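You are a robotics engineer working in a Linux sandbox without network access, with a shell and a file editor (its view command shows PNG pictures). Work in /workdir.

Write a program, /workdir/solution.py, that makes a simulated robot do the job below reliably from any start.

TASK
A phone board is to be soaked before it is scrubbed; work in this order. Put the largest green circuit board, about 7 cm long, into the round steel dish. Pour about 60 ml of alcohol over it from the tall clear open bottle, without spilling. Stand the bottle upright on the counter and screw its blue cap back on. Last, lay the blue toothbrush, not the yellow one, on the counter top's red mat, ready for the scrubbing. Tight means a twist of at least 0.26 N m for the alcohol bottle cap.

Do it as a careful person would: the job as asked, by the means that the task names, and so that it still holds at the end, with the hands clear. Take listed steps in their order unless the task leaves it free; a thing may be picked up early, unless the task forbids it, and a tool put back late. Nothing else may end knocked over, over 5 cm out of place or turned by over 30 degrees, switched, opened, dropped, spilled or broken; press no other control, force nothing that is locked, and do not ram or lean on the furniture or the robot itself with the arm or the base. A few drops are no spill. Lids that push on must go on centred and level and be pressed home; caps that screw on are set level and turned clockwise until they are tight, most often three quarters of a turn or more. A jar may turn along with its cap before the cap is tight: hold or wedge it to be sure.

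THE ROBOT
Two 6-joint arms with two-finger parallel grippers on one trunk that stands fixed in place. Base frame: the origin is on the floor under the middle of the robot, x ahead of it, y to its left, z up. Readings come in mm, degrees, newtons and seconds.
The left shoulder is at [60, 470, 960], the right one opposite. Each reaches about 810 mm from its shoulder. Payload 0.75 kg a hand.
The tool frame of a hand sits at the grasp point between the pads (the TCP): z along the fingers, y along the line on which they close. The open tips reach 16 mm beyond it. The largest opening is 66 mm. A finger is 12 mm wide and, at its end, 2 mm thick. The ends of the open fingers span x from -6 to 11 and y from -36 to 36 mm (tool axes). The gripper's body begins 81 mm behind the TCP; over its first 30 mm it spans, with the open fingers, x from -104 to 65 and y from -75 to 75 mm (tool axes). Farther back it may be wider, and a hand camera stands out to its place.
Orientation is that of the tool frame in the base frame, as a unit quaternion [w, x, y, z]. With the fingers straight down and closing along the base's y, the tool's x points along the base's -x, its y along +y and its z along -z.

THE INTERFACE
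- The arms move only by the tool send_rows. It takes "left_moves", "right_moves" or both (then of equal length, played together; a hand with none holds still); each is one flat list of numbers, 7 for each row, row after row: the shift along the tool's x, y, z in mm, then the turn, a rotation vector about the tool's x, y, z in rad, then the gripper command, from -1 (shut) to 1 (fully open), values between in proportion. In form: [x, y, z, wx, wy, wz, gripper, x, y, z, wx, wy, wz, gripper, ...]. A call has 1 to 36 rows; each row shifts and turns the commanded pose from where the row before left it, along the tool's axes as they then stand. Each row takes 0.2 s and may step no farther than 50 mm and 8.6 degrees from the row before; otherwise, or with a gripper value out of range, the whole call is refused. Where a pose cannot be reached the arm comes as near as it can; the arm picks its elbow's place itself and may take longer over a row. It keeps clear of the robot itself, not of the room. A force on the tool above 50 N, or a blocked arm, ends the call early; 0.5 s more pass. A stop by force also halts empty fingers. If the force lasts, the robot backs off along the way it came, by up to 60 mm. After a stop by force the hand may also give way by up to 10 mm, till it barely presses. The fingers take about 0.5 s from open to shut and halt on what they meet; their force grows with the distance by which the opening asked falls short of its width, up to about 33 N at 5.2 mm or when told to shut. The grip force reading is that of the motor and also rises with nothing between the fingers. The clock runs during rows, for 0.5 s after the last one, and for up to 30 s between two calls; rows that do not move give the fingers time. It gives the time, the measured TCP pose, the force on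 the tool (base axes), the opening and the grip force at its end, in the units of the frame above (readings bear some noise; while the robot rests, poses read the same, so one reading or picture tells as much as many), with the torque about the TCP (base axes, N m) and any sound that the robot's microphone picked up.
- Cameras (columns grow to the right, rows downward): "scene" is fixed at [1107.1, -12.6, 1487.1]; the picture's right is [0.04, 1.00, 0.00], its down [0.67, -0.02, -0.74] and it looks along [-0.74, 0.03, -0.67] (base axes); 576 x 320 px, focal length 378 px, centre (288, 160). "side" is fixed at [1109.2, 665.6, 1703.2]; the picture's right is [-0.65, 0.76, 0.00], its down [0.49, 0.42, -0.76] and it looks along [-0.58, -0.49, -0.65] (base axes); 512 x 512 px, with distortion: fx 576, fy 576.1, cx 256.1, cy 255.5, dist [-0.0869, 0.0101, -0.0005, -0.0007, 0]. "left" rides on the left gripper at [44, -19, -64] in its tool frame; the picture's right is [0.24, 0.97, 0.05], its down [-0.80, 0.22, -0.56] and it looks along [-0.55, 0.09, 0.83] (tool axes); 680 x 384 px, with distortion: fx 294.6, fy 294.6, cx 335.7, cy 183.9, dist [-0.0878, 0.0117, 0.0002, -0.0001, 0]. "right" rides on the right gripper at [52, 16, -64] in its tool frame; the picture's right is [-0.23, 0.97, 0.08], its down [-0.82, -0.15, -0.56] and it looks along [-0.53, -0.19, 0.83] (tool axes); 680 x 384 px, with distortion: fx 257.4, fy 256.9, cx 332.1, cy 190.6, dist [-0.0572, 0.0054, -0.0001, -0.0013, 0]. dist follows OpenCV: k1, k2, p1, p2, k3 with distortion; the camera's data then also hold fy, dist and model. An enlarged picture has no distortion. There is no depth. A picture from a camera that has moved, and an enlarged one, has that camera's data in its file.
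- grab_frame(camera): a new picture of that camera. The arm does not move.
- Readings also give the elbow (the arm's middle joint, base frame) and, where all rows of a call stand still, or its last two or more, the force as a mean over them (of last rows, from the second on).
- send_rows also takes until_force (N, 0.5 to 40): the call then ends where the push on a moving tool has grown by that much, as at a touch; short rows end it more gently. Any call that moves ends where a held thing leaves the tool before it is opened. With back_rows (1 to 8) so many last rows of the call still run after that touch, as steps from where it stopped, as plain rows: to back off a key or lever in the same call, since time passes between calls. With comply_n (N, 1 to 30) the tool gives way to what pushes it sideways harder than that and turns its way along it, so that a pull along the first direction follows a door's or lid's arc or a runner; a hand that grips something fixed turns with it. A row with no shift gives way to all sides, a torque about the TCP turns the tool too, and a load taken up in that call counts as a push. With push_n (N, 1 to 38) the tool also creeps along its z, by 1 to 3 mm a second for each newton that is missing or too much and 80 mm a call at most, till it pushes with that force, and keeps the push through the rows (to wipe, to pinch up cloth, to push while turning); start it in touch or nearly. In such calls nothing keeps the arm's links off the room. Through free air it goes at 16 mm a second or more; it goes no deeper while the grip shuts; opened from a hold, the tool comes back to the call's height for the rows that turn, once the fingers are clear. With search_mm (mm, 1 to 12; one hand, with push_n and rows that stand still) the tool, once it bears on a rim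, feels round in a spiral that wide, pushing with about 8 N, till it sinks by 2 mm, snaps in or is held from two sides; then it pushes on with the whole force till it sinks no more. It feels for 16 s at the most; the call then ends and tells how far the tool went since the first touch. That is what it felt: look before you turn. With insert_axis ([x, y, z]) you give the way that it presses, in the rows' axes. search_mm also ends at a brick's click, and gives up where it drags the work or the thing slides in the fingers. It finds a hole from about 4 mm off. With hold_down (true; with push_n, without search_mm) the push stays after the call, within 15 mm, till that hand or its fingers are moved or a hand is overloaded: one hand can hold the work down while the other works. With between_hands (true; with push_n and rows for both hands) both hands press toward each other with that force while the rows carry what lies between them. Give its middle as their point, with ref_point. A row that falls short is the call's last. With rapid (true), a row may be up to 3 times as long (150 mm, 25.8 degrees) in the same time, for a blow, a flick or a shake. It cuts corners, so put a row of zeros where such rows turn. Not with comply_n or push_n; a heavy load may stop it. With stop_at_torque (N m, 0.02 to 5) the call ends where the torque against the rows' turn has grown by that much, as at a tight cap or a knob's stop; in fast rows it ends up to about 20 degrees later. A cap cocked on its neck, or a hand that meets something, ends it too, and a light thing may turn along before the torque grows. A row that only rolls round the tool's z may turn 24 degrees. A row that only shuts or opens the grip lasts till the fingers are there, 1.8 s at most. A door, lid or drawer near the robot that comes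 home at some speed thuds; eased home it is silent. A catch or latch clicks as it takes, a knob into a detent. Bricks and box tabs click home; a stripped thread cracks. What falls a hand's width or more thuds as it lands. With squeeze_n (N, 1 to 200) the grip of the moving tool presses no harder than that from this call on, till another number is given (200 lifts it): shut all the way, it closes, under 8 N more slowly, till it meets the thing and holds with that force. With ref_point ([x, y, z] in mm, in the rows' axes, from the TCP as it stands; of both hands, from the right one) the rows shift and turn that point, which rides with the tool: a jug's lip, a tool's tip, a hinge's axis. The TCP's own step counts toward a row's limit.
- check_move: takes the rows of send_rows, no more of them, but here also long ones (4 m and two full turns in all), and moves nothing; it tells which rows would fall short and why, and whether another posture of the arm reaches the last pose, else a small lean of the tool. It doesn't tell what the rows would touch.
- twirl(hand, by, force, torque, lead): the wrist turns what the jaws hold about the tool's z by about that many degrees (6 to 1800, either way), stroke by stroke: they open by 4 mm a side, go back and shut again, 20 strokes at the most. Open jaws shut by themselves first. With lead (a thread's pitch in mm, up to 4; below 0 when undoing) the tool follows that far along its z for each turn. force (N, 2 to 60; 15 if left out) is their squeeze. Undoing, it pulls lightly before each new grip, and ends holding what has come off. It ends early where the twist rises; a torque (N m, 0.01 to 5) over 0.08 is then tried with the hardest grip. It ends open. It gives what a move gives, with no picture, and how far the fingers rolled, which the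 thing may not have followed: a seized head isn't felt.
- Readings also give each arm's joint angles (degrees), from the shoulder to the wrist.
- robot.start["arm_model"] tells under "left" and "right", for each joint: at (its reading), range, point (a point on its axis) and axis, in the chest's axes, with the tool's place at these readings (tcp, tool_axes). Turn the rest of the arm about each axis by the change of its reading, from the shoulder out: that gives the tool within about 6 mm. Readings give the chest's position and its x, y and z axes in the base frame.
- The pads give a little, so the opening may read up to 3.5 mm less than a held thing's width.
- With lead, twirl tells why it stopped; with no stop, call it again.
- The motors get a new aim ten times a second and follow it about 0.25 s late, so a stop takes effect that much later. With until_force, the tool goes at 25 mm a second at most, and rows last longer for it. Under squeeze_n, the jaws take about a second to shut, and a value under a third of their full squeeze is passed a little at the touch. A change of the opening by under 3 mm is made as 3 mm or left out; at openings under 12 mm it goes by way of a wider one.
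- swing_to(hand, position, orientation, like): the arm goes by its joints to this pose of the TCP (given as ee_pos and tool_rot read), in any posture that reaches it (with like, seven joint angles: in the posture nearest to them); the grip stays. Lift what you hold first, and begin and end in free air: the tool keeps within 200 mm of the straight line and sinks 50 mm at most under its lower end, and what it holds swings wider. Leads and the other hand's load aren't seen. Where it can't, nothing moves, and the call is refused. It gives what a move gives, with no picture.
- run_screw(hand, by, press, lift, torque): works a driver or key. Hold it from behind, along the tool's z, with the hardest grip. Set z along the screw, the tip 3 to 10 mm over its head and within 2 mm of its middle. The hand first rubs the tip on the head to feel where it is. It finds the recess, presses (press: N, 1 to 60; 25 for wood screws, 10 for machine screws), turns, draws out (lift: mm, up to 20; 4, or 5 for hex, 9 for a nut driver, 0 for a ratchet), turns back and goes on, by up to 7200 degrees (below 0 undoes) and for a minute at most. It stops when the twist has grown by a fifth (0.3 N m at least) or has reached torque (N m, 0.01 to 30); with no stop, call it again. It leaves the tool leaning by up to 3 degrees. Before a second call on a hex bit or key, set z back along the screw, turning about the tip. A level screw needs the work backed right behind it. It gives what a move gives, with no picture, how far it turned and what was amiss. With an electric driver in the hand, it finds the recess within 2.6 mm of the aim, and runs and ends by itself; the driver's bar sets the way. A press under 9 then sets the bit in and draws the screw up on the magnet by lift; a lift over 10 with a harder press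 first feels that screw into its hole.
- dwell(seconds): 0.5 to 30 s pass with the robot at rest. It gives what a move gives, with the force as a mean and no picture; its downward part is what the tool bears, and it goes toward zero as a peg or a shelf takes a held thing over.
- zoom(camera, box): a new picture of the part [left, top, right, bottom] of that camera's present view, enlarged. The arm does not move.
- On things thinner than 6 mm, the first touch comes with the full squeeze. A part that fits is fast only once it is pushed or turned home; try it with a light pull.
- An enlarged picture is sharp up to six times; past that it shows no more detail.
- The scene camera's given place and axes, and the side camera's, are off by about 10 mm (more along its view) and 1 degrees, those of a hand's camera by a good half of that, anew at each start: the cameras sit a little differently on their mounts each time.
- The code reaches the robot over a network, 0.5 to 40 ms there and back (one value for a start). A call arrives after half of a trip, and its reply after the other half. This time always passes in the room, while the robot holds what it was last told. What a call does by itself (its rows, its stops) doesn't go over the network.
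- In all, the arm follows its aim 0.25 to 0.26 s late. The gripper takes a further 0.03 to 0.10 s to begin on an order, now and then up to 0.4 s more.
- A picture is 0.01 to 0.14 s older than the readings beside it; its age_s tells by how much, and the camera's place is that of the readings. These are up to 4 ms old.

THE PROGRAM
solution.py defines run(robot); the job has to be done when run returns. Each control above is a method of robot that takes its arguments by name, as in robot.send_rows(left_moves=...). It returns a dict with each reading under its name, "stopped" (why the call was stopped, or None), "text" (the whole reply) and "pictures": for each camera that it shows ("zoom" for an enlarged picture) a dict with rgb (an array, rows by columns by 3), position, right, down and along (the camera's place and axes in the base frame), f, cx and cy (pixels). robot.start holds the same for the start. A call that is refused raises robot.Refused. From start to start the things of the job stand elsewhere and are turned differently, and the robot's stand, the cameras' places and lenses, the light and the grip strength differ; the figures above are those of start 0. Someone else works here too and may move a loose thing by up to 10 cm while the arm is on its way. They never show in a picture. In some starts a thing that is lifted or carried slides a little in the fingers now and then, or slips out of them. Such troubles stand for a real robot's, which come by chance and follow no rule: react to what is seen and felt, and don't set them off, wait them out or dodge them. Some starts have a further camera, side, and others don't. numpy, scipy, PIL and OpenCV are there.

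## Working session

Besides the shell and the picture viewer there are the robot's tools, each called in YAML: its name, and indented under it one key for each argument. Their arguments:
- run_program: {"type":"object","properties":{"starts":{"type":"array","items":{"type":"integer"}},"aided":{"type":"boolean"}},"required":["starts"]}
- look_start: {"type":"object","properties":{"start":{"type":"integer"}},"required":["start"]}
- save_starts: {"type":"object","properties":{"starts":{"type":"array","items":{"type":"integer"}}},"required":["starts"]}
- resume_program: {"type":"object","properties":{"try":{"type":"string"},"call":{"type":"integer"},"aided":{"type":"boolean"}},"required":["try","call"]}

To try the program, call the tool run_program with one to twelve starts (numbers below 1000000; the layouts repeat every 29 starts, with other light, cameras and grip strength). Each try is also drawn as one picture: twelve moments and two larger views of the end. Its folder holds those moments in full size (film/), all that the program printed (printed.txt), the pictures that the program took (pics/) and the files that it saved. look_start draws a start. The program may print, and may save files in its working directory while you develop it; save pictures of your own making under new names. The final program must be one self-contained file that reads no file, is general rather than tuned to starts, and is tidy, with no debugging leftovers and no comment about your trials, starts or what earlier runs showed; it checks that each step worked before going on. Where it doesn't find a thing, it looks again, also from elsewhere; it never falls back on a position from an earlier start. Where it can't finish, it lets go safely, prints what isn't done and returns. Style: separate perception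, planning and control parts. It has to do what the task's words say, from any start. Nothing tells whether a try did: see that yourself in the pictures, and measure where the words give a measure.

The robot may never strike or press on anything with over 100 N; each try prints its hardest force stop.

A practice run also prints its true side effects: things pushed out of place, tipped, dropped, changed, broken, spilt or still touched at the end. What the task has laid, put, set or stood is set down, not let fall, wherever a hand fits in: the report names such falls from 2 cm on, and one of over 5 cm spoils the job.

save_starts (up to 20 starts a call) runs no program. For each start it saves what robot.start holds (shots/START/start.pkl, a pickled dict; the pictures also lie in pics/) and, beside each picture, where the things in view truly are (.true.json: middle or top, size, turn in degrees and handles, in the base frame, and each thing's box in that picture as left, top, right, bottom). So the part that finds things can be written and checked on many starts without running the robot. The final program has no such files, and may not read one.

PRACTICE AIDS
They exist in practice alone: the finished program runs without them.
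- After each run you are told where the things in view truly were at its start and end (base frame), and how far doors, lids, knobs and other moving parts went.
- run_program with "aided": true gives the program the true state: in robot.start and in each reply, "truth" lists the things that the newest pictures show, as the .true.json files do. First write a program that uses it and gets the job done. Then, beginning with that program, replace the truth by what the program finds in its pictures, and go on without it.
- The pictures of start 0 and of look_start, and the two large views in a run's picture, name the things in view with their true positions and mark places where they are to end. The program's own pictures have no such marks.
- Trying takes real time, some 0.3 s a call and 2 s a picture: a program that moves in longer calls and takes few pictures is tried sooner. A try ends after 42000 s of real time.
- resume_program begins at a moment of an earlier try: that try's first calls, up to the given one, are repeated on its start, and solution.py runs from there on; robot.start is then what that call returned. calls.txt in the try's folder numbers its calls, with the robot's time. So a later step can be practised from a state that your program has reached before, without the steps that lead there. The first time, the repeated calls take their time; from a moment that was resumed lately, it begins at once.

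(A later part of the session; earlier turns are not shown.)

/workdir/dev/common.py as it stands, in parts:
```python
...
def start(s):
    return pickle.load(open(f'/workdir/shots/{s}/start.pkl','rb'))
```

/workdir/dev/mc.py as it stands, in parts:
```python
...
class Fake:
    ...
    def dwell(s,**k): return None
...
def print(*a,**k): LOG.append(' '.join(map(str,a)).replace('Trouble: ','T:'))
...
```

```bash
cd /workdir && sed -n 128,162p runs/056_start595/calls.txt | tr '\n' ';'; echo; cat src/60_control.py
```

```text
128 273.9 s send_rows;129 275.2 s send_rows;130 276.6 s send_rows;131 277.5 s send_rows;132 278.8 s send_rows;133 281.3 s send_rows;134 281.3 s grab_frame;135 283.1 s send_rows;136 284.4 s swing_to;137 287.3 s send_rows;138 288.8 s send_rows;139 292.0 s send_rows;140 292.0 s grab_frame;141 293.8 s send_rows;142 293.8 s grab_frame;143 295.3 s send_rows;144 296.9 s send_rows;145 298.4 s send_rows;146 300.7 s send_rows;147 302.4 s send_rows;148 305.0 s send_rows;149 306.5 s send_rows;150 308.0 s send_rows;151 309.5 s send_rows;152 311.1 s send_rows;153 312.4 s send_rows;154 313.7 s send_rows;155 314.6 s send_rows;156 315.7 s send_rows;157 317.8 s send_rows;158 320.8 s send_rows;159 322.1 s send_rows;160 330.9 s send_rows;161 330.9 s grab_frame;162 332.7 s send_rows;
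# ======================================================================================
# Control
# ======================================================================================

class Arm:
    """Moves one arm along joint paths, making up for the sag and the play in its joints.

    A joint comes to rest short of its aim by a lead that depends on its load and on the way
    it last moved. The lead's three terms are learnt from the moves in free air; what they
    leave over at the present posture is kept as a trim.
    """

    LEAD = np.array([[0, 0.15, 0], [-0.19, 0.3, 0.13], [-0.1, 0.13, 0.08],
                     [-0.35, 0.14, 0.15], [-0.3, 0.18, 0.2], [0, 0.2, 0]])
    LEAD_DOUBT = np.array([[0.03, 0.1, 0.03]] * 3 + [[0.3, 0.1, 0.2]] * 3)

    def __init__(self, robot, hand):
        self.robot, self.hand = robot, hand
        self.nominal = ArmModel(robot.start, hand)
        self.model = self.nominal
        self.grip, self.held, self.first_grasp, self.least_gap = 1.0, None, None, 0.0
        self.other, self.unsent = None, pose()
        self.lead = self.LEAD.copy()
        self.doubt = np.array([np.diag(row ** 2) for row in self.LEAD_DOUBT])
        self.read(robot.start)
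        self.forget_aim()

    def call(self, control, **arguments):
        try:
            return control(**arguments)
        except self.robot.Refused as refusal:
            self.forget_aim()
            raise Trouble(f"the robot refused: {refusal}") from refusal

    def read(self, reply):
        """Take in a reply; the rounded joint angles are sharpened by the position reading."""
        q = np.array(reply[self.hand + "_joint angles"])[ArmModel.MOVING]
        place = self.nominal.tool(q)[:3, 3]
        lever = np.transpose([(self.nominal.tool(q + step)[:3, 3] - place) / 0.1
                              for step in 0.1 * np.eye(6)])
        miss = reply[self.hand + "_ee_pos"] - place
        self.q = q + lever.T @ np.linalg.solve(lever @ lever.T + 10 * np.eye(3), miss)
        self.gap = reply[self.hand + "_finger_gap"]
        self.reply = reply

    @property
    def tool(self):
        return self.model.tool(self.q)

    def forget_aim(self):
        """After a stop the robot holds each arm where it is, so its aim can only be guessed."""
        self.goal, self.way, self.trim = self.q.copy(), np.zeros(6), np.zeros(6)
        self.aim, self.aim_known = self._aim_for(self.q), False

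    def _terms(self, q, way):
        load = 1.7 if self.held and self.held[0] == "bottle" else 0.0
        torques = self.nominal.torques(q, load)
        return np.c_[torques, way, way * np.abs(torques)]

    def _aim_for(self, q):
        return q + (self.lead * self._terms(q, self.way)).sum(1) + self.trim

    def _learn(self, moved):
        for joint in np.flatnonzero(moved):
            terms = self._terms(self.q, self.way)[joint]
            surprise = (self.aim - self.q)[joint] - self.lead[joint] @ terms
            if abs(surprise) < 0.7:
                spread = self.doubt[joint] @ terms
                gain = spread / (terms @ spread + 0.02)
                self.lead[joint] += gain * surprise
                self.doubt[joint] -= np.outer(gain, spread)

    def swing(self, q):
        """Go to a posture by the joints; this also makes the robot's command known exactly."""
        self.goal, self.way, self.trim = q, np.zeros(6), np.zeros(6)
        self.aim, self.aim_known = self._aim_for(q), True
        tool = self.nominal.tool(self.aim)
        quaternion = Rotation.from_matrix(tool[:3, :3]).as_quat()[[3, 0, 1, 2]]
        self.read(self.call(self.robot.swing_to, hand=self.hand, position=tool[:3, 3].tolist(),
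                            orientation=quaternion.tolist(), like=np.insert(q, 2, 0).tolist()))

    def regain_aim(self):
        if not self.aim_known:
            with suppress(Trouble):
                self.swing(self.q)

    def _row_to(self, aim):
        """The row that leads on to an aim. The robot rounds rows, so the rest is carried over."""
        step = self.unsent @ inverse(self.nominal.tool(self.aim)) @ self.nominal.tool(aim)
        shift, turn = step[:3, 3].round(1), to_rotvec(step[:3, :3]).round(2)
        self.aim, self.unsent = np.array(aim), inverse(pose(from_rotvec(turn), shift)) @ step
        return [*shift, *np.radians(turn), self.grip]

    def send(self, aims, **options):
        """Command these joint aims, one a row."""
        for first in range(0, len(aims), 36):
            rows = [self._row_to(aim) for aim in aims[first:first + 36]]
            moves = {self.hand + "_moves": np.ravel(rows).tolist()}
            self.read(self.call(self.robot.send_rows, **moves, **options))
            note("sent", self.hand, self.aim, self.q, self.goal, self.way)
            if self.reply["stopped"]:
                self.forget_aim()
                self.other.forget_aim()
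                raise Trouble(f"the {self.hand} arm stopped: {self.reply['stopped']}")
            if np.abs(self.q - self.aim).max() > 9:
                self.forget_aim()
                raise Trouble(f"the {self.hand} arm didn't follow its path")
            if "out of reach" in self.reply["text"]:
                self.forget_aim()
            if self.lost_load:
                raise Trouble(f"the {self.held[0]} slipped from the {self.hand} hand")

    def play(self, goals):
        """Pass one goal posture a row."""
        aims = []
        for goal in goals:
            change = goal - self.goal
            self.way = np.clip(self.way + np.clip(change / 0.08, -1, 1), -1, 1)
            self.trim = self.trim * np.exp(-np.abs(change[:5]).max() / 20)
            self.goal = goal
            aims += fine_steps(self.nominal, (aims or [self.aim])[-1], self._aim_for(goal), 49, 8.4)
        self.send(aims + aims[-1:])

    def follow(self, path, mm=36, degrees=7, free=True):
        """Go through the postures of a path, at about mm and degrees a row at the most."""
        steps = [self.goal]
        for q in path:
            steps += fine_steps(self.nominal, steps[-1], q, mm, degrees)
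        tools = [self.nominal.tool(q) for q in steps]
        rows = np.maximum([np.divide(apart(*pair), (mm, degrees)).max()
                           for pair in zip(tools, tools[1:])],
                          np.abs(np.diff(steps, axis=0)).max(1) / 12)
        clock = np.r_[0, np.cumsum(rows + 1e-6)]
        pace = np.r_[0.5, np.ones(int(clock[-1])), 0.5]
        ticks = np.cumsum(pace) * clock[-1] / pace.sum()
        goals = np.transpose([np.interp(ticks, clock, joint) for joint in np.transpose(steps)])
        self.play([*goals, goals[-1]])
        if free and self.aim_known:
            self._learn((np.abs(self.way) == 1) & (np.abs(goals[-1] - goals[-2]) > 0.1))

    def travel(self, path, mm, degrees):
        """Follow a path through free air. Rows can't lead through a straight wrist; a swing can."""
        ahead = [self.goal]
        for q in path:
            last = ahead[-1]
            if last[4] * q[4] < 0:
                shares = np.clip((abs(last[4]) + np.array([-14, 14])) / abs(q - last)[4], 0, 1)
                near, far = last + np.outer(shares, q - last)
                self.follow([*ahead, near], mm, degrees)
                self.swing(far)
                ahead = []
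            ahead.append(q)
        self.follow(ahead, mm, degrees)

    def path(self, tools):
        """Postures that lead in straight lines through these tool poses."""
        path = trace(self.model, self.goal, tools)
        if path is None:
            raise Trouble(f"the {self.hand} arm doesn't reach")
        return path

    def line(self, *tools, mm=14, degrees=4, free=True):
        """Move the tool in straight lines through these poses."""
        self.follow(self.path(tools), mm, degrees, free)

    def touch_down(self, tool, beyond=TOUCH_DEPTH):
        """Lower the tool to a pose and on, until it or its load rests on something."""
        height = np.inf
        for depth in range(0, beyond + 1, 2):
            self.line(shifted(tool, -depth * UP), mm=5, free=False)
            before, height = height, self.tool[2, 3] - tool[2, 3]
            note("touch", depth, (self.tool - tool)[:3, 3], self.reply[self.hand + "_ft_force"][2])
            if height + depth > 2.2 and before - height < 0.6:
                break
        self.relax()

    def creep(self, tool, mm=1.5):
        """Come to a nearby pose in free air, to within mm sideways.

        Each joint comes from one side, in ever shorter stages, and its aim is trimmed by
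        what it missed in the stage before. After a miss it steps back and comes again.
        """
        if np.any(np.greater(apart(self.tool, tool), (90, 25))):
            raise Trouble(f"the {self.hand} hand is far from where it should be")
        goal = self.path([tool])[-1]
        way, span = np.sign(goal - self.q), np.abs(goal - self.goal)
        backs = [np.maximum(0.6 * span, 0.5), np.maximum(0.2 * span, 0.2), 0]
        for _ in range(6):
            for back in backs:
                stage = goal - way * back
                self.play([stage + left * (self.goal - stage) for left in (0.6, 0.3, 0.1, 0)])
                self.trim += 0.6 * np.clip(stage - self.q, -1, 1) * (self.way == way)
            if norm((self.tool - tool)[:3, 3] * [1, 1, 0.5]) < mm:
                break
            backs = [np.array([0.4, 0.8, 0.6, 0.6, 0.6, 0.6]), 0]
        note("creep", _, (self.tool - tool)[:3, 3], apart(self.tool, tool)[1])

    def relax(self):
        """Stay where the arm stands, pressing on nothing."""
        self.goal, self.way = self.q.copy(), np.zeros(6)
        self.play([self.goal])

    def roll(self, degrees, rows, **options):
        """Turn the tool about its z, leaving the rest of the arm to the robot's own feel.

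        Returns the twist on the tool in N m.
        """
        row = [0.0] * 5 + [float(np.radians(degrees) / rows), self.grip]
        moves = {self.hand + "_moves": row * rows + [0.0] * 6 + [self.grip]}
        self.read(self.call(self.robot.send_rows, **moves, **options))
        self.forget_aim()
        if self.reply["stopped"]:
            self.other.read(self.reply)
            self.other.forget_aim()
        note("roll", degrees, self.q[5], self.tool, self.gap, self.reply[self.hand + "_wrist_torque"][2], self.reply["stopped"])
        return -self.tool[:3, 2] @ self.reply[self.hand + "_wrist_torque"]

    def screw_home(self, twist):
        """Turn clockwise, pressing lightly, then on in small steps from where it resists.

        Tells whether the twist was reached, or nearly so while the pads slip, within the stroke.
        """
        room = WRIST_STROKE - self.q[5]
        if room < 5:
            return False
        self.roll(room, int(room / 10) + 1, push_n=5, stop_at_torque=0.2)
        resists, twists = self.reply["stopped"], []
        while resists and len(twists) < 24 and self.q[5] < WRIST_STROKE + 12:
            twists.append(self.roll(1, 1))
            if twists[-1] > twist or (len(twists) > 10 and min(twists[-10:]) > 0.7 * twist):
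                return True
        return False

    def open_to(self, gap):
        grip, self.held = 2 * gap / WIDEST_GAP - 1, None
        if grip != self.grip or abs(gap - self.gap) > 3:
            self.grip = grip
            self.send([self.aim] * 3)

    def shut_on(self, name):
        """Shut the fingers and check by their gap that the thing is between them."""
        self.grip = -1.0
        self.send([self.aim] * 5, squeeze_n=HANDLING[name].squeeze)
        least, most = HANDLING[name].good_gaps
        note("hold", name, self.gap)
        if not least < self.gap < most:
            raise Trouble(f"the {self.hand} hand missed the {name}")

    def squeeze_hard(self):
        self.send([self.aim] * 2, squeeze_n=200)

    def take_hold(self, name, frame):
        """Take a thing at a frame; the fingers move it to their middle as they shut."""
        self.shut_on(name)
        inside = inverse(self.tool) @ frame
        inside[1, 3] -= apply(inside, CONNECTOR * (name == "board"))[1]
        self.held, self.least_gap = (name, inside), 0.5 * self.gap - 2
        self.first_grasp = self.grasp

    def holds(self, name):
        return bool(self.held) and self.held[0] == name

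    @property
    def lost_load(self):
        return bool(self.held) and self.gap < self.least_gap

    @property
    def load(self):
        """The frame of the held thing."""
        return self.tool @ self.held[1]

    @property
    def grasp(self):
        """The tool's pose in the frame of the held thing."""
        return inverse(self.held[1])

    def blockers(self, q, gap):
        """The parts of this hand, as point sets that may hide things from a camera."""
        return [apply(self.model.tool(q), wire(part, 6))
                for part in finger_parts(gap) + body_parts(gap, self.model.mount[:3, 3])]

    def _view(self, picture, hiders):
        postures = self.nominal.postures(picture_pose(picture) @ inverse(self.nominal.mount))
        q = min(postures, key=lambda p: np.abs(p - self.q).sum(), default=self.q)
        view = View(picture, self.model.camera(q), self.hand, q, self.gap)
        view.blockers = hiders
        note("view", view)
        return view

    def look(self, at_load=False):
        """A picture with the hands and the load masked out, or one of what is at the fingers."""
        hiders = self.blockers(self.q, self.gap)[:4]
        if at_load:
            hiders = hiders[int(self.model.mount[1, 3] < 0)::2]
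        else:
            hiders += self.other.blockers(self.other.q, self.other.gap)
            hiders += [apply(self.load, SKINS[self.held[0]])] if self.held else []
        reply = self.call(self.robot.grab_frame, camera=self.hand)
        return self._view(reply["pictures"][self.hand], hiders)

    def zoom(self, points):
        """An enlarged picture that holds these points."""
        whole = View(self.robot.start["pictures"][self.hand], self.model.camera(self.q))
        pixels = whole.project(points)
        low = np.clip(pixels.min(0), 0, whole.size - 20)
        high = np.clip(pixels.max(0), low + 20, whole.size)
        reply = self.call(self.robot.zoom, camera=self.hand, box=[int(v) for v in (*low, *high)])
        return self._view(reply["pictures"]["zoom"], self.blockers(self.q, self.gap)[:4])
```

```bash
cd /workdir && cat > solution.py <<'E'
def run(robot):
    for c in ("side","scene","right"):
        r=robot.grab_frame(camera=c)
    print({k:v for k,v in r.items() if k.startswith('right')})
E
```

```text
(no output)
```

resume_program:
  try: "056_start595"
  call: 157

```text
start 595: the program ran to its end; ended at 318 s after 3 calls; force stops 0; side effects: alcohol bottle/cap is still touched; picture: runs/057_start595/film.png
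truly, at the start (base frame, mm): donor board middle [473.0, 249.0, 782.0], turned -53.0 degrees; steel wash dish middle [394.0, -22.0, 801.0], turned -47.0 degrees; alcohol bottle middle [489.0, -159.0, 854.0], turned 66.0 degrees; repair counter top [704.0, 105.0, 780.0], turned 87.0 degrees; old toothbrush middle [472.0, -413.0, 787.0], turned -119.0 degrees; red heat mat top [617.0, -140.0, 782.0], turned 91.0 degrees; alcohol bottle cap middle [421.0, -173.0, 788.0], turned 57.0 degrees; black glue cap middle [622.0, 102.0, 791.0], turned -93.0 degrees; black glue tube middle [621.0, 62.0, 786.0], turned -93.0 degrees; clear glue cap middle [657.0, 100.0, 791.0], turned -93.0 degrees; clear glue tube middle [656.0, 60.0, 786.0], turned -93.0 degrees; hex screwdriver middle [696.0, 106.0, 834.0], turned 91.0 degrees; tripoint screwdriver middle [699.0, 83.0, 834.0], turned 91.0 degrees; cross screwdriver middle [698.0, 36.0, 834.0], turned 91.0 degrees; star screwdriver middle [700.0, 58.0, 834.0], turned 91.0 degrees; screwdriver block middle [698.0, 71.0, 800.0], turned 91.0 degrees
truly, at the end (base frame, mm): donor board middle [402.0, -19.0, 786.0], turned 50.0 degrees; steel wash dish middle [395.0, -20.0, 801.0], turned -47.0 degrees; alcohol bottle middle [501.0, -57.0, 854.0], turned 43.0 degrees; repair counter top [704.0, 105.0, 780.0], turned 87.0 degrees; old toothbrush middle [472.0, -413.0, 787.0], turned -119.0 degrees; red heat mat top [617.0, -140.0, 782.0], turned 91.0 degrees; alcohol bottle cap middle [531.0, -288.0, 834.0], turned 25.0 degrees; alcohol dispenser middle [651.0, -361.0, 825.0], turned 55.0 degrees; dispenser dish middle [651.0, -361.0, 878.0], slid to -0.0 (shut 0.0, open 5.0); flux tub lid middle [692.0, -291.0, 810.0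], turned 87.0 degrees; flux tub middle [692.0, -291.0, 796.0], turned 87.0 degrees; hot-air station plug middle [640.0, -453.0, 813.0], turned 87.0 degrees; toothbrush middle [678.0, -140.0, 789.0], turned 92.0 degrees; mask pot lid middle [734.0, -384.0, 810.0], turned 76.0 degrees; solder mask pot middle [734.0, -384.0, 796.0], turned 76.0 degrees; scrap power board middle [757.0, -291.0, 784.0], turned 67.0 degrees
truly, parts that move: dispenser dish slides from 0 (shut) to 5 (open) mm: -0 at the start, -0 to -0 on the way, -0 at the end; shield drawer slides from 0 (shut) to 90 (open) mm: 0 at the start, 0 to 0 on the way, 0 at the end; sim tray drawer slides from 0 (shut) to 90 (open) mm: 0 at the start, 0 to 0 on the way, 0 at the end
{}
```

```bash
cd /workdir && ls runs/057_start595/pics; grep -n "HANDLING\b" -A14 src/50_plan.py | head -60; python dev/mont.py 2 1.3 $(ls runs/057_start595/pics/*right.png | tail -1) $(ls runs/057_start595/pics/*side.png | tail -1); cat > solution.py <<'E'
def run(robot):
    print(robot.start["text"])
    r=robot.dwell(seconds=1)
    print(r["text"])
E
```

```text
188_side.json
188_side.png
189_scene.json
189_scene.png
190_right.json
190_right.png
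39:HANDLING = {"board": Handling(66, 18, (6, 9.5), 14, 14, 58),
40-            "bottle": Handling(66, 66, (47, 60), 66, 25, 14),
41-            "cap": Handling(48, 48, (25, 32), 42, 18, 26),
42-            "brush": Handling(44, 28, (6, 18), 22, 18, 36)}
43-# Upright cylinders (x, radius, height) that enclose each thing.
44-HULLS = {"board": [(-14, 29, 4), (14, 29, 4)], "dish": [(0, 50, 43)], "cap": [(0, 15.5, 16)],
45-         "bottle": [(0, 29.5, 106), (0, 25, 114), (0, 20, 122), (0, 15.5, 151)],
46-         "brush": [(x, 9, 14) for x in range(-84, 85, 14)], "mat": []}
47-# Points on the skin of the things that are carried.
48-SKINS = {"board": wire(box((-31, 31), (-21, 21), (0, 4)), 22),
49-         "brush": wire(box((-92, 92), (-5, 5), (2, 12)), 22),
50-         "cap": np.vstack([circle(CAP_RADIUS, z, 10) for z in (0, CAP_HEIGHT)]),
51-         "bottle": np.vstack([circle(np.interp(z, *BOTTLE_PROFILE), z, 12)
52-                              for z in (0, 25, 50, 75, 96, 103, 110, 117, 124, 148)])}
53-# Hand poses (x, y, z, azimuth, dip, roll) of the left arm, mirrored for the right, which
--
366:        room = self.checker(arm, HANDLING[name].free_gap, (name, inverse(grasp)),
367-                            ["dish"] if name == "board" else [])
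368-        if name == "board":
369-            options = [(3 * (slope - 16), dipping(self.scene.things["dish"], yaw, slope) @ grasp)
370-                       for yaw in range(0, 360, 10) for slope in (16, 22, 28)]
371-            options = [(cost + 0.02 * apart(tool, arm.tool)[1], tool) for cost, tool in options]
372-        else:
373-            mat = self.scene.things["mat"]
374-            front = -np.sign(mat[0, 1])
375-            spots = [(6, 0), (6, 10), (6, -10), (18, 0), (18, 6), (18, -6), (28, 0)]
376-            options = [(abs(roll) + abs(skew) + abs(shift - 6), mat
377-                        @ pose(rot("z", yaw + skew) @ rot("x", roll), [0, front * shift, 7])
378-                        @ shifted(grasp, -5 * UP))
379-                       for yaw in (0, 180) for roll in range(-49, 50, 7) for shift, skew in spots]
380:        return self.approach(arm, room, options, lambda t: shifted(t, HANDLING[name].hover * UP))
381-
382-    def pick(self, arm, name):
383-        """How to take the board, the cap or the brush from the counter while the other arm rests.
384-
385-        The board had best point away from the camera, and the cap's axis is that of the wrist.
386-        """
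387-        if name == "board":
388-            grasps = [(3 * lean + 8 * abs(roll) + 10 * (way > 0),
389-                       top_grasp(CONNECTOR, 90 + 90 * way, way * lean, roll))
390-                      for way in (1, -1) for lean in (0, 8, 16) for roll in (0, -4, 4, -8, 8)]
391-        elif name == "brush":
392-            grasps = [(0.2 * x + 0.5 * abs(lean) + 1.5 * abs(roll),
393-                       top_grasp((x, 0, 0.22 * abs(roll)), yaw, lean, roll))
394-                      for x in (10, 40) for yaw in (0, 180) for lean in range(-30, 31, 15)
--
399:                              for gap in (HANDLING[name].look_gap, HANDLING[name].take_gap))
400-        best = NO_WAY
401-        for cost, grasp in sorted(grasps, key=lambda option: option[0]):
402-            tool = self.scene.things[name] @ grasp
403-            cost += 0.03 * apart(tool, arm.tool)[1]
404-            if cost < best.cost:
405-                choice = self.approach(arm, room, [(cost, tool)], lambda t: shifted(t, 55 * UP))
406-                if choice.cost < best.cost and name != "cap":
407-                    choice.cost += 0.2 * self.risk(arm, room_to_look, [choice.q])
408-                    choice.cost += self.place(arm, name, grasp).cost
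409-                best = min(best, choice)
410-        return best
411-
412-    def room_round_bottle(self, arm):
```

View /workdir/tmp/m.png

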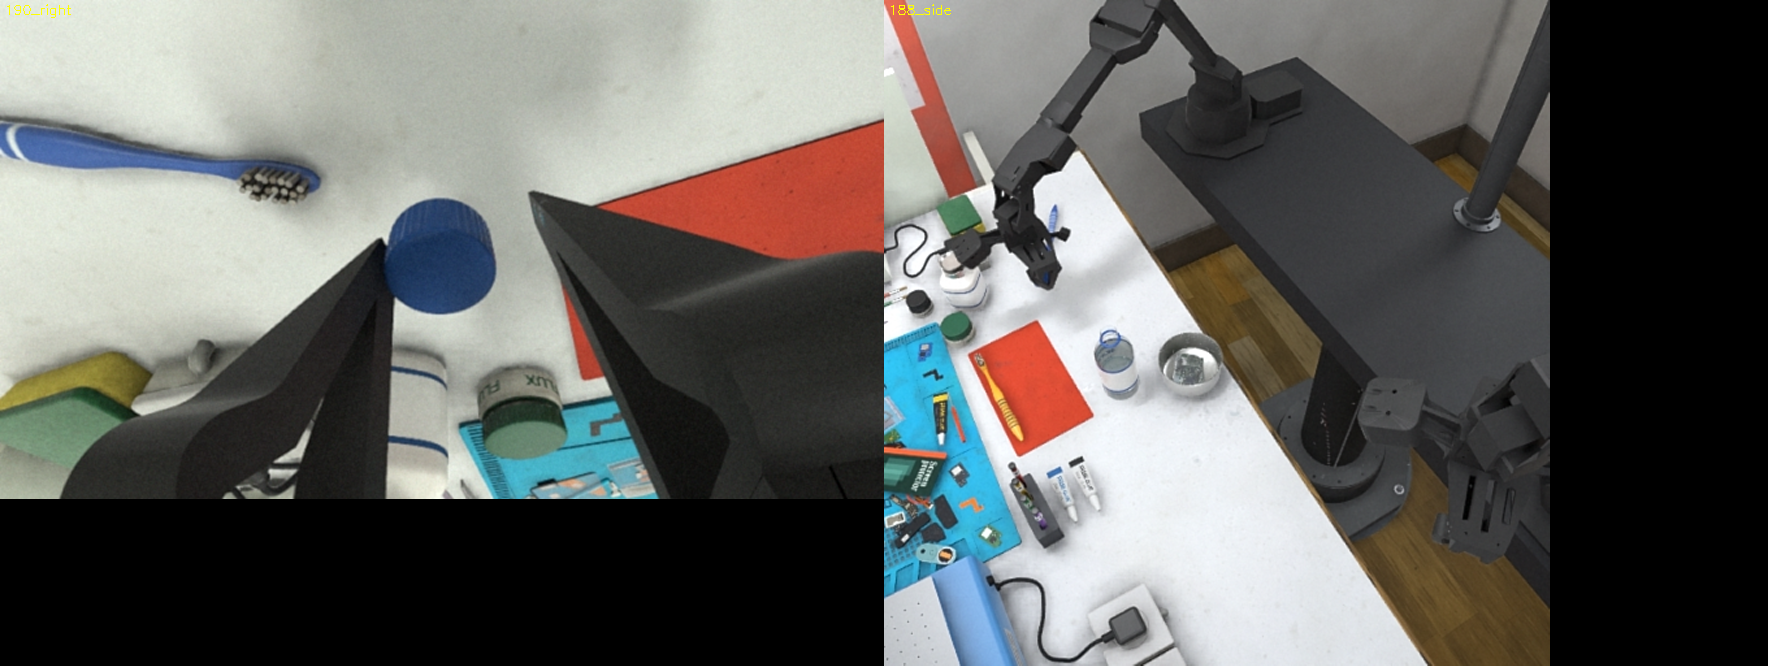

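resume_program:
  try: "056_start595"
  call: 157

```text
start 595: the program ran to its end; ended at 319 s after 1 calls; force stops 0; side effects: alcohol bottle/cap is still touched; picture: runs/058_start595/film.png
truly, at the start (base frame, mm): donor board middle [473.0, 249.0, 782.0], turned -53.0 degrees; steel wash dish middle [394.0, -22.0, 801.0], turned -47.0 degrees; alcohol bottle middle [489.0, -159.0, 854.0], turned 66.0 degrees; repair counter top [704.0, 105.0, 780.0], turned 87.0 degrees; old toothbrush middle [472.0, -413.0, 787.0], turned -119.0 degrees; red heat mat top [617.0, -140.0, 782.0], turned 91.0 degrees; alcohol bottle cap middle [421.0, -173.0, 788.0], turned 57.0 degrees; black glue cap middle [622.0, 102.0, 791.0], turned -93.0 degrees; black glue tube middle [621.0, 62.0, 786.0], turned -93.0 degrees; clear glue cap middle [657.0, 100.0, 791.0], turned -93.0 degrees; clear glue tube middle [656.0, 60.0, 786.0], turned -93.0 degrees; hex screwdriver middle [696.0, 106.0, 834.0], turned 91.0 degrees; tripoint screwdriver middle [699.0, 83.0, 834.0], turned 91.0 degrees; cross screwdriver middle [698.0, 36.0, 834.0], turned 91.0 degrees; star screwdriver middle [700.0, 58.0, 834.0], turned 91.0 degrees; screwdriver block middle [698.0, 71.0, 800.0], turned 91.0 degrees
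truly, at the end (base frame, mm): steel wash dish middle [395.0, -20.0, 801.0], turned -47.0 degrees; alcohol bottle middle [501.0, -57.0, 854.0], turned 43.0 degrees; repair counter top [704.0, 105.0, 780.0], turned 87.0 degrees; old toothbrush middle [472.0, -413.0, 787.0], turned -119.0 degrees; red heat mat top [617.0, -140.0, 782.0], turned 91.0 degrees; alcohol bottle cap middle [531.0, -288.0, 834.0], turned 25.0 degrees; alcohol dispenser middle [651.0, -361.0, 825.0], turned 55.0 degrees; dispenser dish middle [651.0, -361.0, 878.0], slid to -0.0 (shut 0.0, open 5.0); flux tub lid middle [692.0, -291.0, 810.0], turned 87.0 degrees; flux tub middle [692.0, -291.0, 796.0], turned 87.0 degrees; hot-air station plug middle [640.0, -453.0, 813.0], turned 87.0 degrees; toothbrush middle [678.0, -140.0, 789.0], turned 92.0 degrees; mask pot lid middle [734.0, -384.0, 810.0], turned 76.0 degrees; solder mask pot middle [734.0, -384.0, 796.0], turned 76.0 degrees; scrap power board middle [757.0, -291.0, 784.0], turned 67.0 degrees; camera flex cable middle [760.0, -236.0, 783.0], turned 177.0 degrees
truly, parts that move: dispenser dish slides from 0 (shut) to 5 (open) mm: -0 at the start, -0 to -0 on the way, -0 at the end
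t: 317.8
left_ee_pos: [349.3, 396.5, 1091.7]
left_tool_rot: [0.024, 0.483, 0.875, 0.002]
left_ft_force: [13.7, -3.8, 6.3]
left_mean force: [13.72, -4.36, 6.38]
left_wrist_torque: [0.07, -0.14, -0.01]
left_finger_gap: 65.7
left_finger_force: 0.0
left_joint angles: [13.9, -13.0, 0.0, 98.2, 0.5, 92.2, -43.9]
left_elbow: [50.9, 472.2, 1266.2]
right_ee_pos: [530.4, -276.6, 845.4]
right_tool_rot: [0.037, 0.006, 0.999, -0.014]
right_ft_force: [-2.1, -0.8, -8.6]
right_mean force: [-2.26, -1.18, -9.24]
right_wrist_torque: [0.13, -0.44, 0.08]
right_finger_gap: 42.2
right_finger_force: 0.1
right_joint angles: [23.6, 35.9, 0.0, 78.4, -3.6, 62.6, 25.7]
right_elbow: [265.0, -380.0, 1168.0]
right joints allow a turn about the tool's z of: [150.0, -200.0]
chest position: [-0.2, -0.0, 960.0]
chest axes: [[1.0, 0.0, 0.0], [0.0, 1.0, 0.0], [0.0, 0.0, 1.0]]
t: 319.3
left_ee_pos: [349.3, 396.5, 1091.7]
left_tool_rot: [0.024, 0.483, 0.875, 0.002]
left_ft_force: [14.2, -4.4, 6.3]
left_mean force: [13.96, -4.28, 6.46]
left_wrist_torque: [0.08, -0.13, -0.03]
left_finger_gap: 65.7
left_finger_force: 0.0
left_joint angles: [13.9, -13.0, 0.0, 98.2, 0.5, 92.2, -43.9]
left_elbow: [50.9, 472.2, 1266.2]
right_ee_pos: [530.4, -276.6, 845.4]
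right_tool_rot: [0.037, 0.006, 0.999, -0.014]
right_ft_force: [-2.3, -1.5, -9.2]
right_mean force: [-2.06, -1.12, -9.16]
right_wrist_torque: [0.08, -0.41, 0.05]
right_finger_gap: 42.2
right_finger_force: 0.1
right_joint angles: [23.6, 35.9, 0.0, 78.4, -3.6, 62.6, 25.7]
right_elbow: [265.0, -380.0, 1168.0]
chest position: [-0.2, -0.0, 960.0]
chest axes: [[1.0, 0.0, 0.0], [0.0, 1.0, 0.0], [0.0, 0.0, 1.0]]
```

```bash
cd /workdir && grep -h "Trouble" runs/0[3-5]*/printed.txt | sed 's/stopped:.*/stopped/' | sort | uniq -c | sort -rn | head -30; grep -l "cap slipped" runs/*/printed.txt; grep -n "CAP_IN_TOOL =\|^CAP_\|CAP_RADIUS.*=" src/*.py | head; sed -n 20,40p src/50_plan.py; sed -n 556,601p src/70_job.py
```

```text
     21 Trouble: the board isn't where it was.
     14 Trouble: the right arm doesn't reach.
     14 Trouble: the left hand can't get at the bottle.
     12 Trouble: the left hand missed the board.
     12 Trouble: the left arm stopped
     10 Trouble: the cap doesn't go onto the neck.
      8 Trouble: the right camera finds no place to look from.
      8 Trouble: the right arm stopped
      8 Trouble: the brush isn't on the mat.
      7 Trouble: the right hand is far from where it should be.
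      7 Trouble: the brush isn't where it was.
      7 Trouble: the bottle is nowhere to be seen.
      7 Trouble: neither hand could work with the bottle where it stood.
      6 Trouble: the level in the bottle can't be seen.
      6 Trouble: the left hand can't get at the dish.
      6 Trouble: the dish isn't where it was.
      6 Trouble: the dish is nowhere to be seen.
      4 Trouble: the cap isn't where it was.
      2 Trouble: the cap isn't on the bottle.
      2 Trouble: OpenCV(4.12.0) /io/opencv/modules/imgproc/src/imgwarp.cpp:1703: error: (-215:Assertion failed) !_map1.empty() in function 'remap'
      1 Trouble: the right arm has no free way.
      1 Trouble: the right arm didn't follow its path.
      1 Trouble: the bottle isn't where it was.
      1 Trouble: the bottle has to be taken anew to reach the dish.
      1 Trouble: only 55 ml are poured.
src/30_detect.py:11:CAP_RADIUS, CAP_HEIGHT = 15.0, 16.0
src/50_plan.py:24:CAP_IN_TOOL, WRIST_STROKE = np.array([0.0, 0.0, 19.0]), 160.0
src/70_job.py:264:CAP_TWIST, LEAST_CAP_TURN = 0.52, 190.0
src/70_job.py:265:CAP_SEAT = 9.0
# How high the open bottle is carried, as (cost, height): it is safest just over the counter,
# and over the dish with room to slide in the fingers.
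CARRY_HEIGHTS = [(0, 14), (5, 32), (30, 84), (40, 60), (50, 125)]
# The cap's underside in the tool frame, and the wrist's roll at either end of a stroke.
CAP_IN_TOOL, WRIST_STROKE = np.array([0.0, 0.0, 19.0]), 160.0


@dataclass(frozen=True)
class Handling:
    """How a thing is handled: the fingers' gaps, their squeeze in N and the way down."""

    look_gap: float
    take_gap: float
    good_gaps: tuple
    free_gap: float
    squeeze: float
    hover: float


HANDLING = {"board": Handling(66, 18, (6, 9.5), 14, 14, 58),
            "bottle": Handling(66, 66, (47, 60), 66, 25, 14),
            raise Trouble("the cap isn't on the bottle")

    # ---- brush -----------------------------------------------------------------------

    def lay_brush_on_mat(self):
        arm = self.right
        if not arm.held:
            if "brush" in self.origins and self.brush_is_on_mat(arm):
                return
            self.pick_up(arm, "brush")
        choice = self.plan.place(arm, "brush", arm.grasp)
        if choice.q is None:
            self.put_down(arm, self.origins["brush"])
            raise Trouble("the mat is out of reach")
        self.go(arm, choice.q)
        if mat_share(arm.look(), levelled(choice.tool @ arm.held[1], self.scene.counter)) < 0.6:
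            self.mislaid.add("mat")
            raise Trouble("the mat was moved")
        arm.creep(shifted(choice.tool, 8 * UP), 3)
        arm.touch_down(choice.tool)
        self.let_go(arm, self.scene.counter + MAT_THICKNESS)
        if not self.brush_is_on_mat(arm):
            self.mislaid.add("mat")
            raise Trouble("the brush isn't on the mat")

    def brush_is_on_mat(self, arm):
        view = self.watch(arm, "brush", 62, 300)
        note("on mat", view)
        self.go_to_rest(arm)
        return mat_share(view, self.scene.things["brush"]) > 0.85


def run(robot):
    job = Job(robot)
    steps = [(job.survey, "find the things"),
             (job.put_board_in_dish, "put the board into the dish"),
             (job.pour_alcohol, "pour the alcohol over it"),
             (job.stand_bottle, "stand the bottle on the counter"),
             (job.screw_cap_on, "screw its cap on"),
             (job.lay_brush_on_mat, "lay the blue toothbrush on the mat")]
    for index, (step, _) in enumerate(steps):
        if not job.attempt(step):
            job.give_up()
            print("Not done: " + "; ".join(aim for _, aim in steps[index:]) + ".")
            return
    print("Done.")
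```

```bash
cd /workdir && cat src/30_detect.py | sed -n 1,300p
```

```text
# ======================================================================================
# Perception: finding the things
# ======================================================================================
# A thing's frame has its origin in the middle of its underside, z up and x along its length.

BOARD_HALF_WIDTH, SHIELD_HEIGHT = 21.2, 2.2
# The bright shield frame that stands on the board, as one line.
SHIELD = np.array([(-19.3, -4.5), (-25.3, -3.9), (-24.7, 17.5), (32.3, 15.9), (31.1, -3.9),
                   (5.7, -3.8), (4.8, -15.6), (-20, -15.5), (-19.3, -4.5), (-9.4, -5), (-9, 16.8)])
DISH_RADIUS, DISH_HEIGHT, DISH_FLOOR = 49.0, 42.0, 4.0
CAP_RADIUS, CAP_HEIGHT = 15.0, 16.0
BOTTLE_RADIUS, BOTTLE_HEIGHT, BOTTLE_WALL, NECK_RADIUS = 28.8, 148.0, 0.8, 11.8
BOTTLE_PROFILE = ([0, 96, 100, 105, 110, 120, 125, 128, 148],
                  [28.8, 28.8, 28.2, 26.3, 23, 16, 12.9, 11.9, 11.8])
LOW_STRIPE, TOP_STRIPE, NECK_RING, RING_RADIUS = (30.9, 35.1), (86.4, 90.5), (130.9, 132.6), 14.4
MAT_THICKNESS = 2.0
BRUSH_PROFILE = ([-92, -85, -68, -55, -30, 0, 60, 80, 92], [2, 6, 6, 3.2, 3.5, 7, 6.5, 4, 1.5])


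def band(u, v, *limits):
    """Mask of the rings between successive pairs of radii."""
    return np.searchsorted(limits, np.hypot(u, v), side="right") % 2 == 1


def slab(u, v, half_length, half_width):
    return (np.abs(u) < half_length) & (np.abs(v) < half_width)


def brush_shape(u, v, margin):
    return slab(u, v, 92 + margin, np.interp(u, *BRUSH_PROFILE) + margin)


def board_shape(u, v, margin):
    """The board is a rectangle with two corners of one long side cut out."""
    return (slab(u + 1.5, v, 25 + margin, BOARD_HALF_WIDTH + margin)
            | slab(u - 1.5, v - 8, 32.5 + margin, 13.3 + margin))


def shield_points(step):
    """Points along the board's shield frame, and its direction at each."""
    shares = [np.arange(step / 2, norm(b - a), step) for a, b in zip(SHIELD, SHIELD[1:])]
    ways = np.repeat(unit(np.diff(SHIELD, axis=0)), [len(s) for s in shares], axis=0)
    starts = np.repeat(SHIELD[:-1], [len(s) for s in shares], axis=0)
    return starts + np.concatenate(shares)[:, None] * ways, ways


def pattern(name, u, v):
    """How a thing looks from above: layers of (height, cue, where it shows, where it doesn't)."""
    if name == "cap":
        return [(CAP_HEIGHT, "blue", band(u, v, 0, 14), band(u, v, 17, 26))]
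    if name == "dish":
        return [(DISH_HEIGHT, "edge", band(u, v, 47.5, 50), band(u, v, 42, 45, 53, 56))]
    if name == "bottle":
        return [(np.mean(TOP_STRIPE), "blue", band(u, v, 27.5, 30.5), band(u, v, 19, 23, 35, 39)),
                (np.mean(NECK_RING), "blue", band(u, v, 12, 15), band(u, v, 0, 8, 19, 22))]
    if name == "board":
        return [(2, "circuit", board_shape(u, v, 0), board_shape(u, v, 12) & ~board_shape(u, v, 2))]
    if name == "shield":
        shield = cKDTree(shield_points(0.5)[0])
        aside = shield.query(np.stack([u, v], -1), distance_upper_bound=4)[0]
        return [(SHIELD_HEIGHT, "dark", (aside > 1.6) & (aside < 3.2) & board_shape(u, v, -1),
                 aside < 0.7)]
    if name == "brush":
        return [(6, "blue", brush_shape(u, v, -0.5) & (u > -62),
                 brush_shape(u, v, 9) & ~brush_shape(u, v, 1.5))]
    return [(MAT_THICKNESS, "red", slab(u, v, 108, 52), slab(u, v, 120, 64) & ~slab(u, v, 110, 54))]


def arcs(eye, radius, z, inward, side=0):
    """Edge points of a level circle, each with a step along it and a step to its inner side.

    A side of 1 keeps the part that faces the eye, and -1 the part that faces away.
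    """
    outward = circle(1, 0, max(48, int(2 * radius)))
    points = radius * outward + z * UP
    keep = side * ((eye - points) * outward).sum(1) >= 0
    return np.stack([points, np.cross(UP, outward), inward[0] * outward + inward[1] * UP], 1)[keep]


def sides(xs, half_widths, z):
    """Edge points, as from arcs, of the two long sides of a flat thing."""
    return np.array([[[x, side * half, z], [1, 0, 0], [0, -side, 0]]
                     for x, half in zip(xs, half_widths) for side in (1, -1)])


def disc_outline(eye, radius, bottom, top):
    near, far = (bottom, top) if eye[2] > top else (top, bottom)
    return np.vstack([arcs(eye, radius, near, (-1, 0), 1), arcs(eye, radius, far, (-1, 0), -1)])


def outline(name, eye):
    """The edges of a thing as seen from an eye in its frame, and the cue that rises inward."""
    if name == "cap":
        return "blueness", disc_outline(eye, CAP_RADIUS, 0, CAP_HEIGHT - 0.5)
    if name == "cap top":
        return "blueness", arcs(eye, CAP_RADIUS, CAP_HEIGHT - 0.5, (-1, 0), -1)
    if name == "dish":
        return "dark", arcs(eye, DISH_RADIUS, DISH_HEIGHT, (0, 0))
    if name == "neck":
        return "blueness", disc_outline(eye, RING_RADIUS, *NECK_RING)
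    if name == "bottle":
        ring = disc_outline(eye, RING_RADIUS, *NECK_RING)
        if eye[2] < TOP_STRIPE[1]:
            share = (TOP_STRIPE[1] + 2 - eye[2]) / (NECK_RING[0] - eye[2])
            ring = ring[norm((eye + share * (ring[:, 0] - eye))[:, :2]) > BOTTLE_RADIUS]
        return "blueness", np.vstack([
            arcs(eye, BOTTLE_RADIUS, LOW_STRIPE[0], (0, 1), 1),
            arcs(eye, BOTTLE_RADIUS, LOW_STRIPE[1], (0, -1), 1),
            arcs(eye, BOTTLE_RADIUS, TOP_STRIPE[0], (0, 1), 1),
            arcs(eye, BOTTLE_RADIUS, TOP_STRIPE[1], (0, -1), int(eye[2] < TOP_STRIPE[1])), ring])
    if name == "board":
        points, ways = (np.insert(part, 2, z, axis=1)
                        for part, z in zip(shield_points(5), (SHIELD_HEIGHT, 0)))
        frame = [np.stack([points + 0.7 * away, ways, away], 1)
                 for away in (np.cross(UP, ways), np.cross(ways, UP))]
        return "dark", np.vstack([*frame, sides(range(-21, 22, 3), [BOARD_HALF_WIDTH] * 15, 1)])
    xs = np.arange(-56, 84, 4)
    return "blueness", sides(xs, np.interp(xs, *BRUSH_PROFILE), 5)


def grid(low, high, step):
    """Level grid of (x, y) over a rectangle."""
    return np.stack(np.meshgrid(*(np.arange(a, b, step) for a, b in zip(low, high)),
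                                indexing="ij"), -1)


def overhead(views, cue, cells, z):
    """A cue's mean over the views on a level plane, as if seen from above, and where it is seen."""
    points = np.insert(cells.astype(float), 2, z, axis=-1)
    total, count = np.zeros((2, *cells.shape[:2]), np.float32)
    for view in views:
        values = view.sample(cue, view.project(points))
        total += np.nan_to_num(values)
        count += np.isfinite(values)
    return total / np.maximum(count, 1), count > 0


def search(name, views, z, low, high, yaws, step=2.0):
    """Where a thing that stands at height z best matches its pattern: (frame, score)."""
    reach = {"shield": 42, "brush": 104, "mat": 136}.get(name, 60)
    cells = grid(np.subtract(low, reach), np.add(high, reach), step)
    offsets = grid([-reach] * 2, [reach + 1] * 2, step)
    maps = [np.dstack(overhead(views, cue, cells, z + height))
            for height, cue, *_ in pattern(name, *offsets.T)]

    def mean_under(mask, seen, unseen):
        total, share = cv2.filter2D(seen.astype(np.float32), -1, mask / mask.sum()).T
        return ((total + 0.3 * unseen * (1 - share)) / (0.3 + 0.7 * share)).T

    best = (None, -np.inf)
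    inner = np.s_[int(reach / step):-int(reach / step)]
    for yaw in yaws:
        u, v = np.moveaxis(offsets @ rot("z", yaw)[:2, :2], -1, 0)
        score = np.sum([mean_under(on, seen, 0) - mean_under(off, seen, 1)
                        for seen, (*_, on, off) in zip(maps, pattern(name, u, v))], 0)[inner, inner]
        top = np.unravel_index(score.argmax(), score.shape)
        if score[top] > best[1]:
            best = pose(rot("z", yaw), [*cells[inner, inner][top], z]), score[top]
    return best


def trace_edges(name, view, frame, reach):
    """Look for a thing's edges within reach (mm) of where its frame puts them.

    Returns the edge points that were found, their pixels, the edges' normals in the picture
    and the number of points that were in sight.
    """
    cue, edges = outline(name, apply(inverse(frame), view.eye))
    pixels, along, inward = (view.project(apply(frame, edges[:, 0] + 0.1 * step))
                             for step in (0, edges[:, 1], edges[:, 2]))
    normals = unit((along - pixels) @ [[0, 1], [-1, 0]])
    sense = np.sign(((inward - pixels) * normals).sum(1, keepdims=True))
    blur = max(1.0, view.focal[0] / 600)
    span = max(reach * view.focal[0] / norm(view.eye - frame[:3, 3]), 2 * blur)
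    steps = np.linspace(-span, span, 41)
    ahead, behind = (view.sample(cue, pixels[:, None] + (steps + s)[:, None] * normals[:, None])
                     for s in (blur, -blur))
    rise = np.where(sense == 0, np.abs(ahead - behind), sense * (ahead - behind))
    in_sight = np.isfinite(rise).all(1)
    peak = (np.nan_to_num(rise) * (1 - 0.4 * (steps / span) ** 2)).argmax(1)
    around = np.take_along_axis(rise, np.clip(peak[:, None] + [-1, 0, 1], 0, 40), 1)
    found = np.isfinite(around).all(1) & (around[:, 1] > 0.07) & (peak % 40 > 0)
    return (edges[found, 0], (pixels + steps[peak, None] * normals)[found], normals[found],
            np.sum(in_sight | found))


def fit_outline(name, views, frame, doubt, reaches=(4, 2.5, 1.5), axes=np.eye(3)):
    """Move a thing's frame until its edges lie on those in the views.

    doubt tells how far the frame may be off along and about the given axes.
    Returns the new frame and the share of the edge points in sight that bear it out.
    """
    middle = apply(frame, [0, 0, 75 if name == "bottle" else 0])
    change, start = np.zeros(6), frame

    def moved(change):
        shift, turn = (change * doubt).reshape(2, 3) @ axes.T
        return pose(from_rotvec(turn), middle + shift) @ shifted(start, -middle)

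    def misses(change, traces):
        frame = moved(change)
        return np.concatenate([
            ((view.project(apply(frame, points)) - pixels) * normals).sum(1)
            / (0.4 + view.focal[0] * (0.001 + 0.3 / norm(view.eye - middle)))
            for view, (points, pixels, normals, _) in zip(views, traces)] + [change])

    for reach in reaches:
        traces = [trace_edges(name, view, moved(change), reach) for view in views]
        fit = least_squares(misses, change, args=(traces,), loss="cauchy", max_nfev=12)
        change = fit.x
    in_sight = max(sum(trace[3] for trace in traces), 24)
    return moved(change), np.sum(np.abs(fit.fun[:-6]) < 2) / in_sight


# How well a thing's pattern and its outline have to match.
LEAST_MATCH = {"board": (0.5, 0), "dish": (0.12, 0.75), "bottle": (0.35, 0.45),
               "cap": (0.55, 0.6), "brush": (0.45, 0.6), "mat": (0.5, 0)}
WORKSPACE = ((230, -560), (720, 540))


def locate(name, views, counter, near=None, reach=130, height_doubt=0.0):
    """The frame of a thing on the counter, near a place or anywhere; None if it isn't seen."""
    low, high = WORKSPACE if near is None else (near[:2] - reach, near[:2] + reach)
    yaws = {"board": range(0, 360, 6), "brush": range(0, 360, 3), "mat": range(0, 180, 3)}
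    frame, score = search(name, views, counter, low, high, yaws.get(name, [0]))
    support = 1.0
    if name not in ("mat", "board"):
        doubt = [2, 2, height_doubt, 0, 0, 4 * (name == "brush")]
        frame, support = fit_outline(name, views, frame, doubt)
    note("locate", name, len(views), score, support, frame[:3, 3], heading(frame[:3, 0]))
    return frame if np.all(np.greater((score, support), LEAST_MATCH[name])) else None


def confirm(name, views, frame):
    """The refined frame of a thing that is still about where it was; otherwise None."""
    found, spare, reaches = frame, np.inf, (7, 3.5, 1.5)
    window = frame[2, 3], frame[:2, 3] - 16, frame[:2, 3] + 16
    if name == "board":
        found, score = search("shield", views, *window, range(0, 360, 3), 1.0)
        spare, reaches = score - 0.15, (2.5, 1.5)
    elif name == "cap":
        found, score = search("cap", views, *window, [heading(frame[:3, 0])])
        spare = score - 0.35
    doubt = [3, 3, 2 * (name in ("board", "bottle")), 0, 0, 4 * (name in ("board", "brush"))]
    found, support = fit_outline(name, views, found, doubt, reaches)
    note("confirm", name, spare, support, (found - frame)[:3, 3], apart(found, frame)[1], views[-1])
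    return found if spare > 0 and support > 0.5 else None


def centre_on_neck(view, bottle):
    """The bottle's frame, moved to where a close view shows its neck ring."""
    found, support = fit_outline("neck", [view], bottle, [3, 3, 0, 0, 0, 0], (7, 3.5, 1.5))
    note("neck", support, (found - bottle)[:3, 3], view)
    return found if support > 0.4 else bottle


def cap_rise(view, cap):
    """How far the neck has pushed the cap up between the fingers; infinite if it is gone."""
    found, support = fit_outline("cap top", [view], cap, [0.5, 0.5, 4, 0, 0, 0], (6, 3, 1.5))
    note("rise", support, (found - cap)[:3, 3], view)
    return found[2, 3] - cap[2, 3] if support > 0.4 else np.inf


def in_fingers(name, views, frame, tool):
    """The frame of the held cap or bottle, which may have slid or swung; None if unsure."""
    guesses, doubt = [(0, 0)], [3, 2, 3, 0, 0, 0]
    if name == "bottle":
        guesses, doubt = itertools.product(range(-7, 43, 7), (0, -8, 8)), [5, 1, 5, 0.7, 6, 0.7]
    _, support = fit_outline(name, views, frame, np.multiply(doubt, 0.02), [1.5], tool[:3, :3])
    fits = [(support + 0.05, support, frame)] if name == "bottle" else []
    for slide, swing in guesses:
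        guess = tool @ pose(rot("y", swing)) @ inverse(tool) @ frame @ pose(None, -slide * UP)
        found, support = fit_outline(name, views, guess, doubt, (6, 3, 1.5), tool[:3, :3])
        fits.append((support - min(0.02 * sum(apart(found, frame)), 0.12), support, found))
    _, support, found = max(fits, key=lambda fit: fit[0])
    note("fingers", name, support, (inverse(tool) @ (found - frame) @ [0, 0, 70 * (name == "bottle"), 1])[:3], to_rotvec(found[:3, :3] @ frame[:3, :3].T) @ tool[:3, :3], views[-1])
    return found if support > 0.55 else None


def disc_share(view, cue, middle, radius):
    """A cue's mean on a level disc, of which a third at least has to be in sight."""
    cells = grid([-radius] * 2, [radius + 1] * 2, 1)
    values, seen = (layer[norm(cells) < radius]
                    for layer in overhead([view], cue, cells + middle[:2], middle[2]))
    note("share", cue, values.sum() / max(seen.sum(), len(seen) / 3), view)
    return values.sum() / max(seen.sum(), len(seen) / 3)


def board_in_dish(view, dish):
    """Whether the dish's smooth floor shows the board's many small parts."""
    return disc_share(view, "edge", apply(dish, DISH_FLOOR * UP), 22) > 0.5


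def cap_on_neck(view, cap):
    """Whether the cap's full blue top shows, not just the neck's blue ring."""
    return disc_share(view, "blue", apply(cap, CAP_HEIGHT * UP), 9) > 0.75


def mat_share(view, brush):
    """How much of the ground round the brush's frame is the mat; NaN if too little shows."""
```

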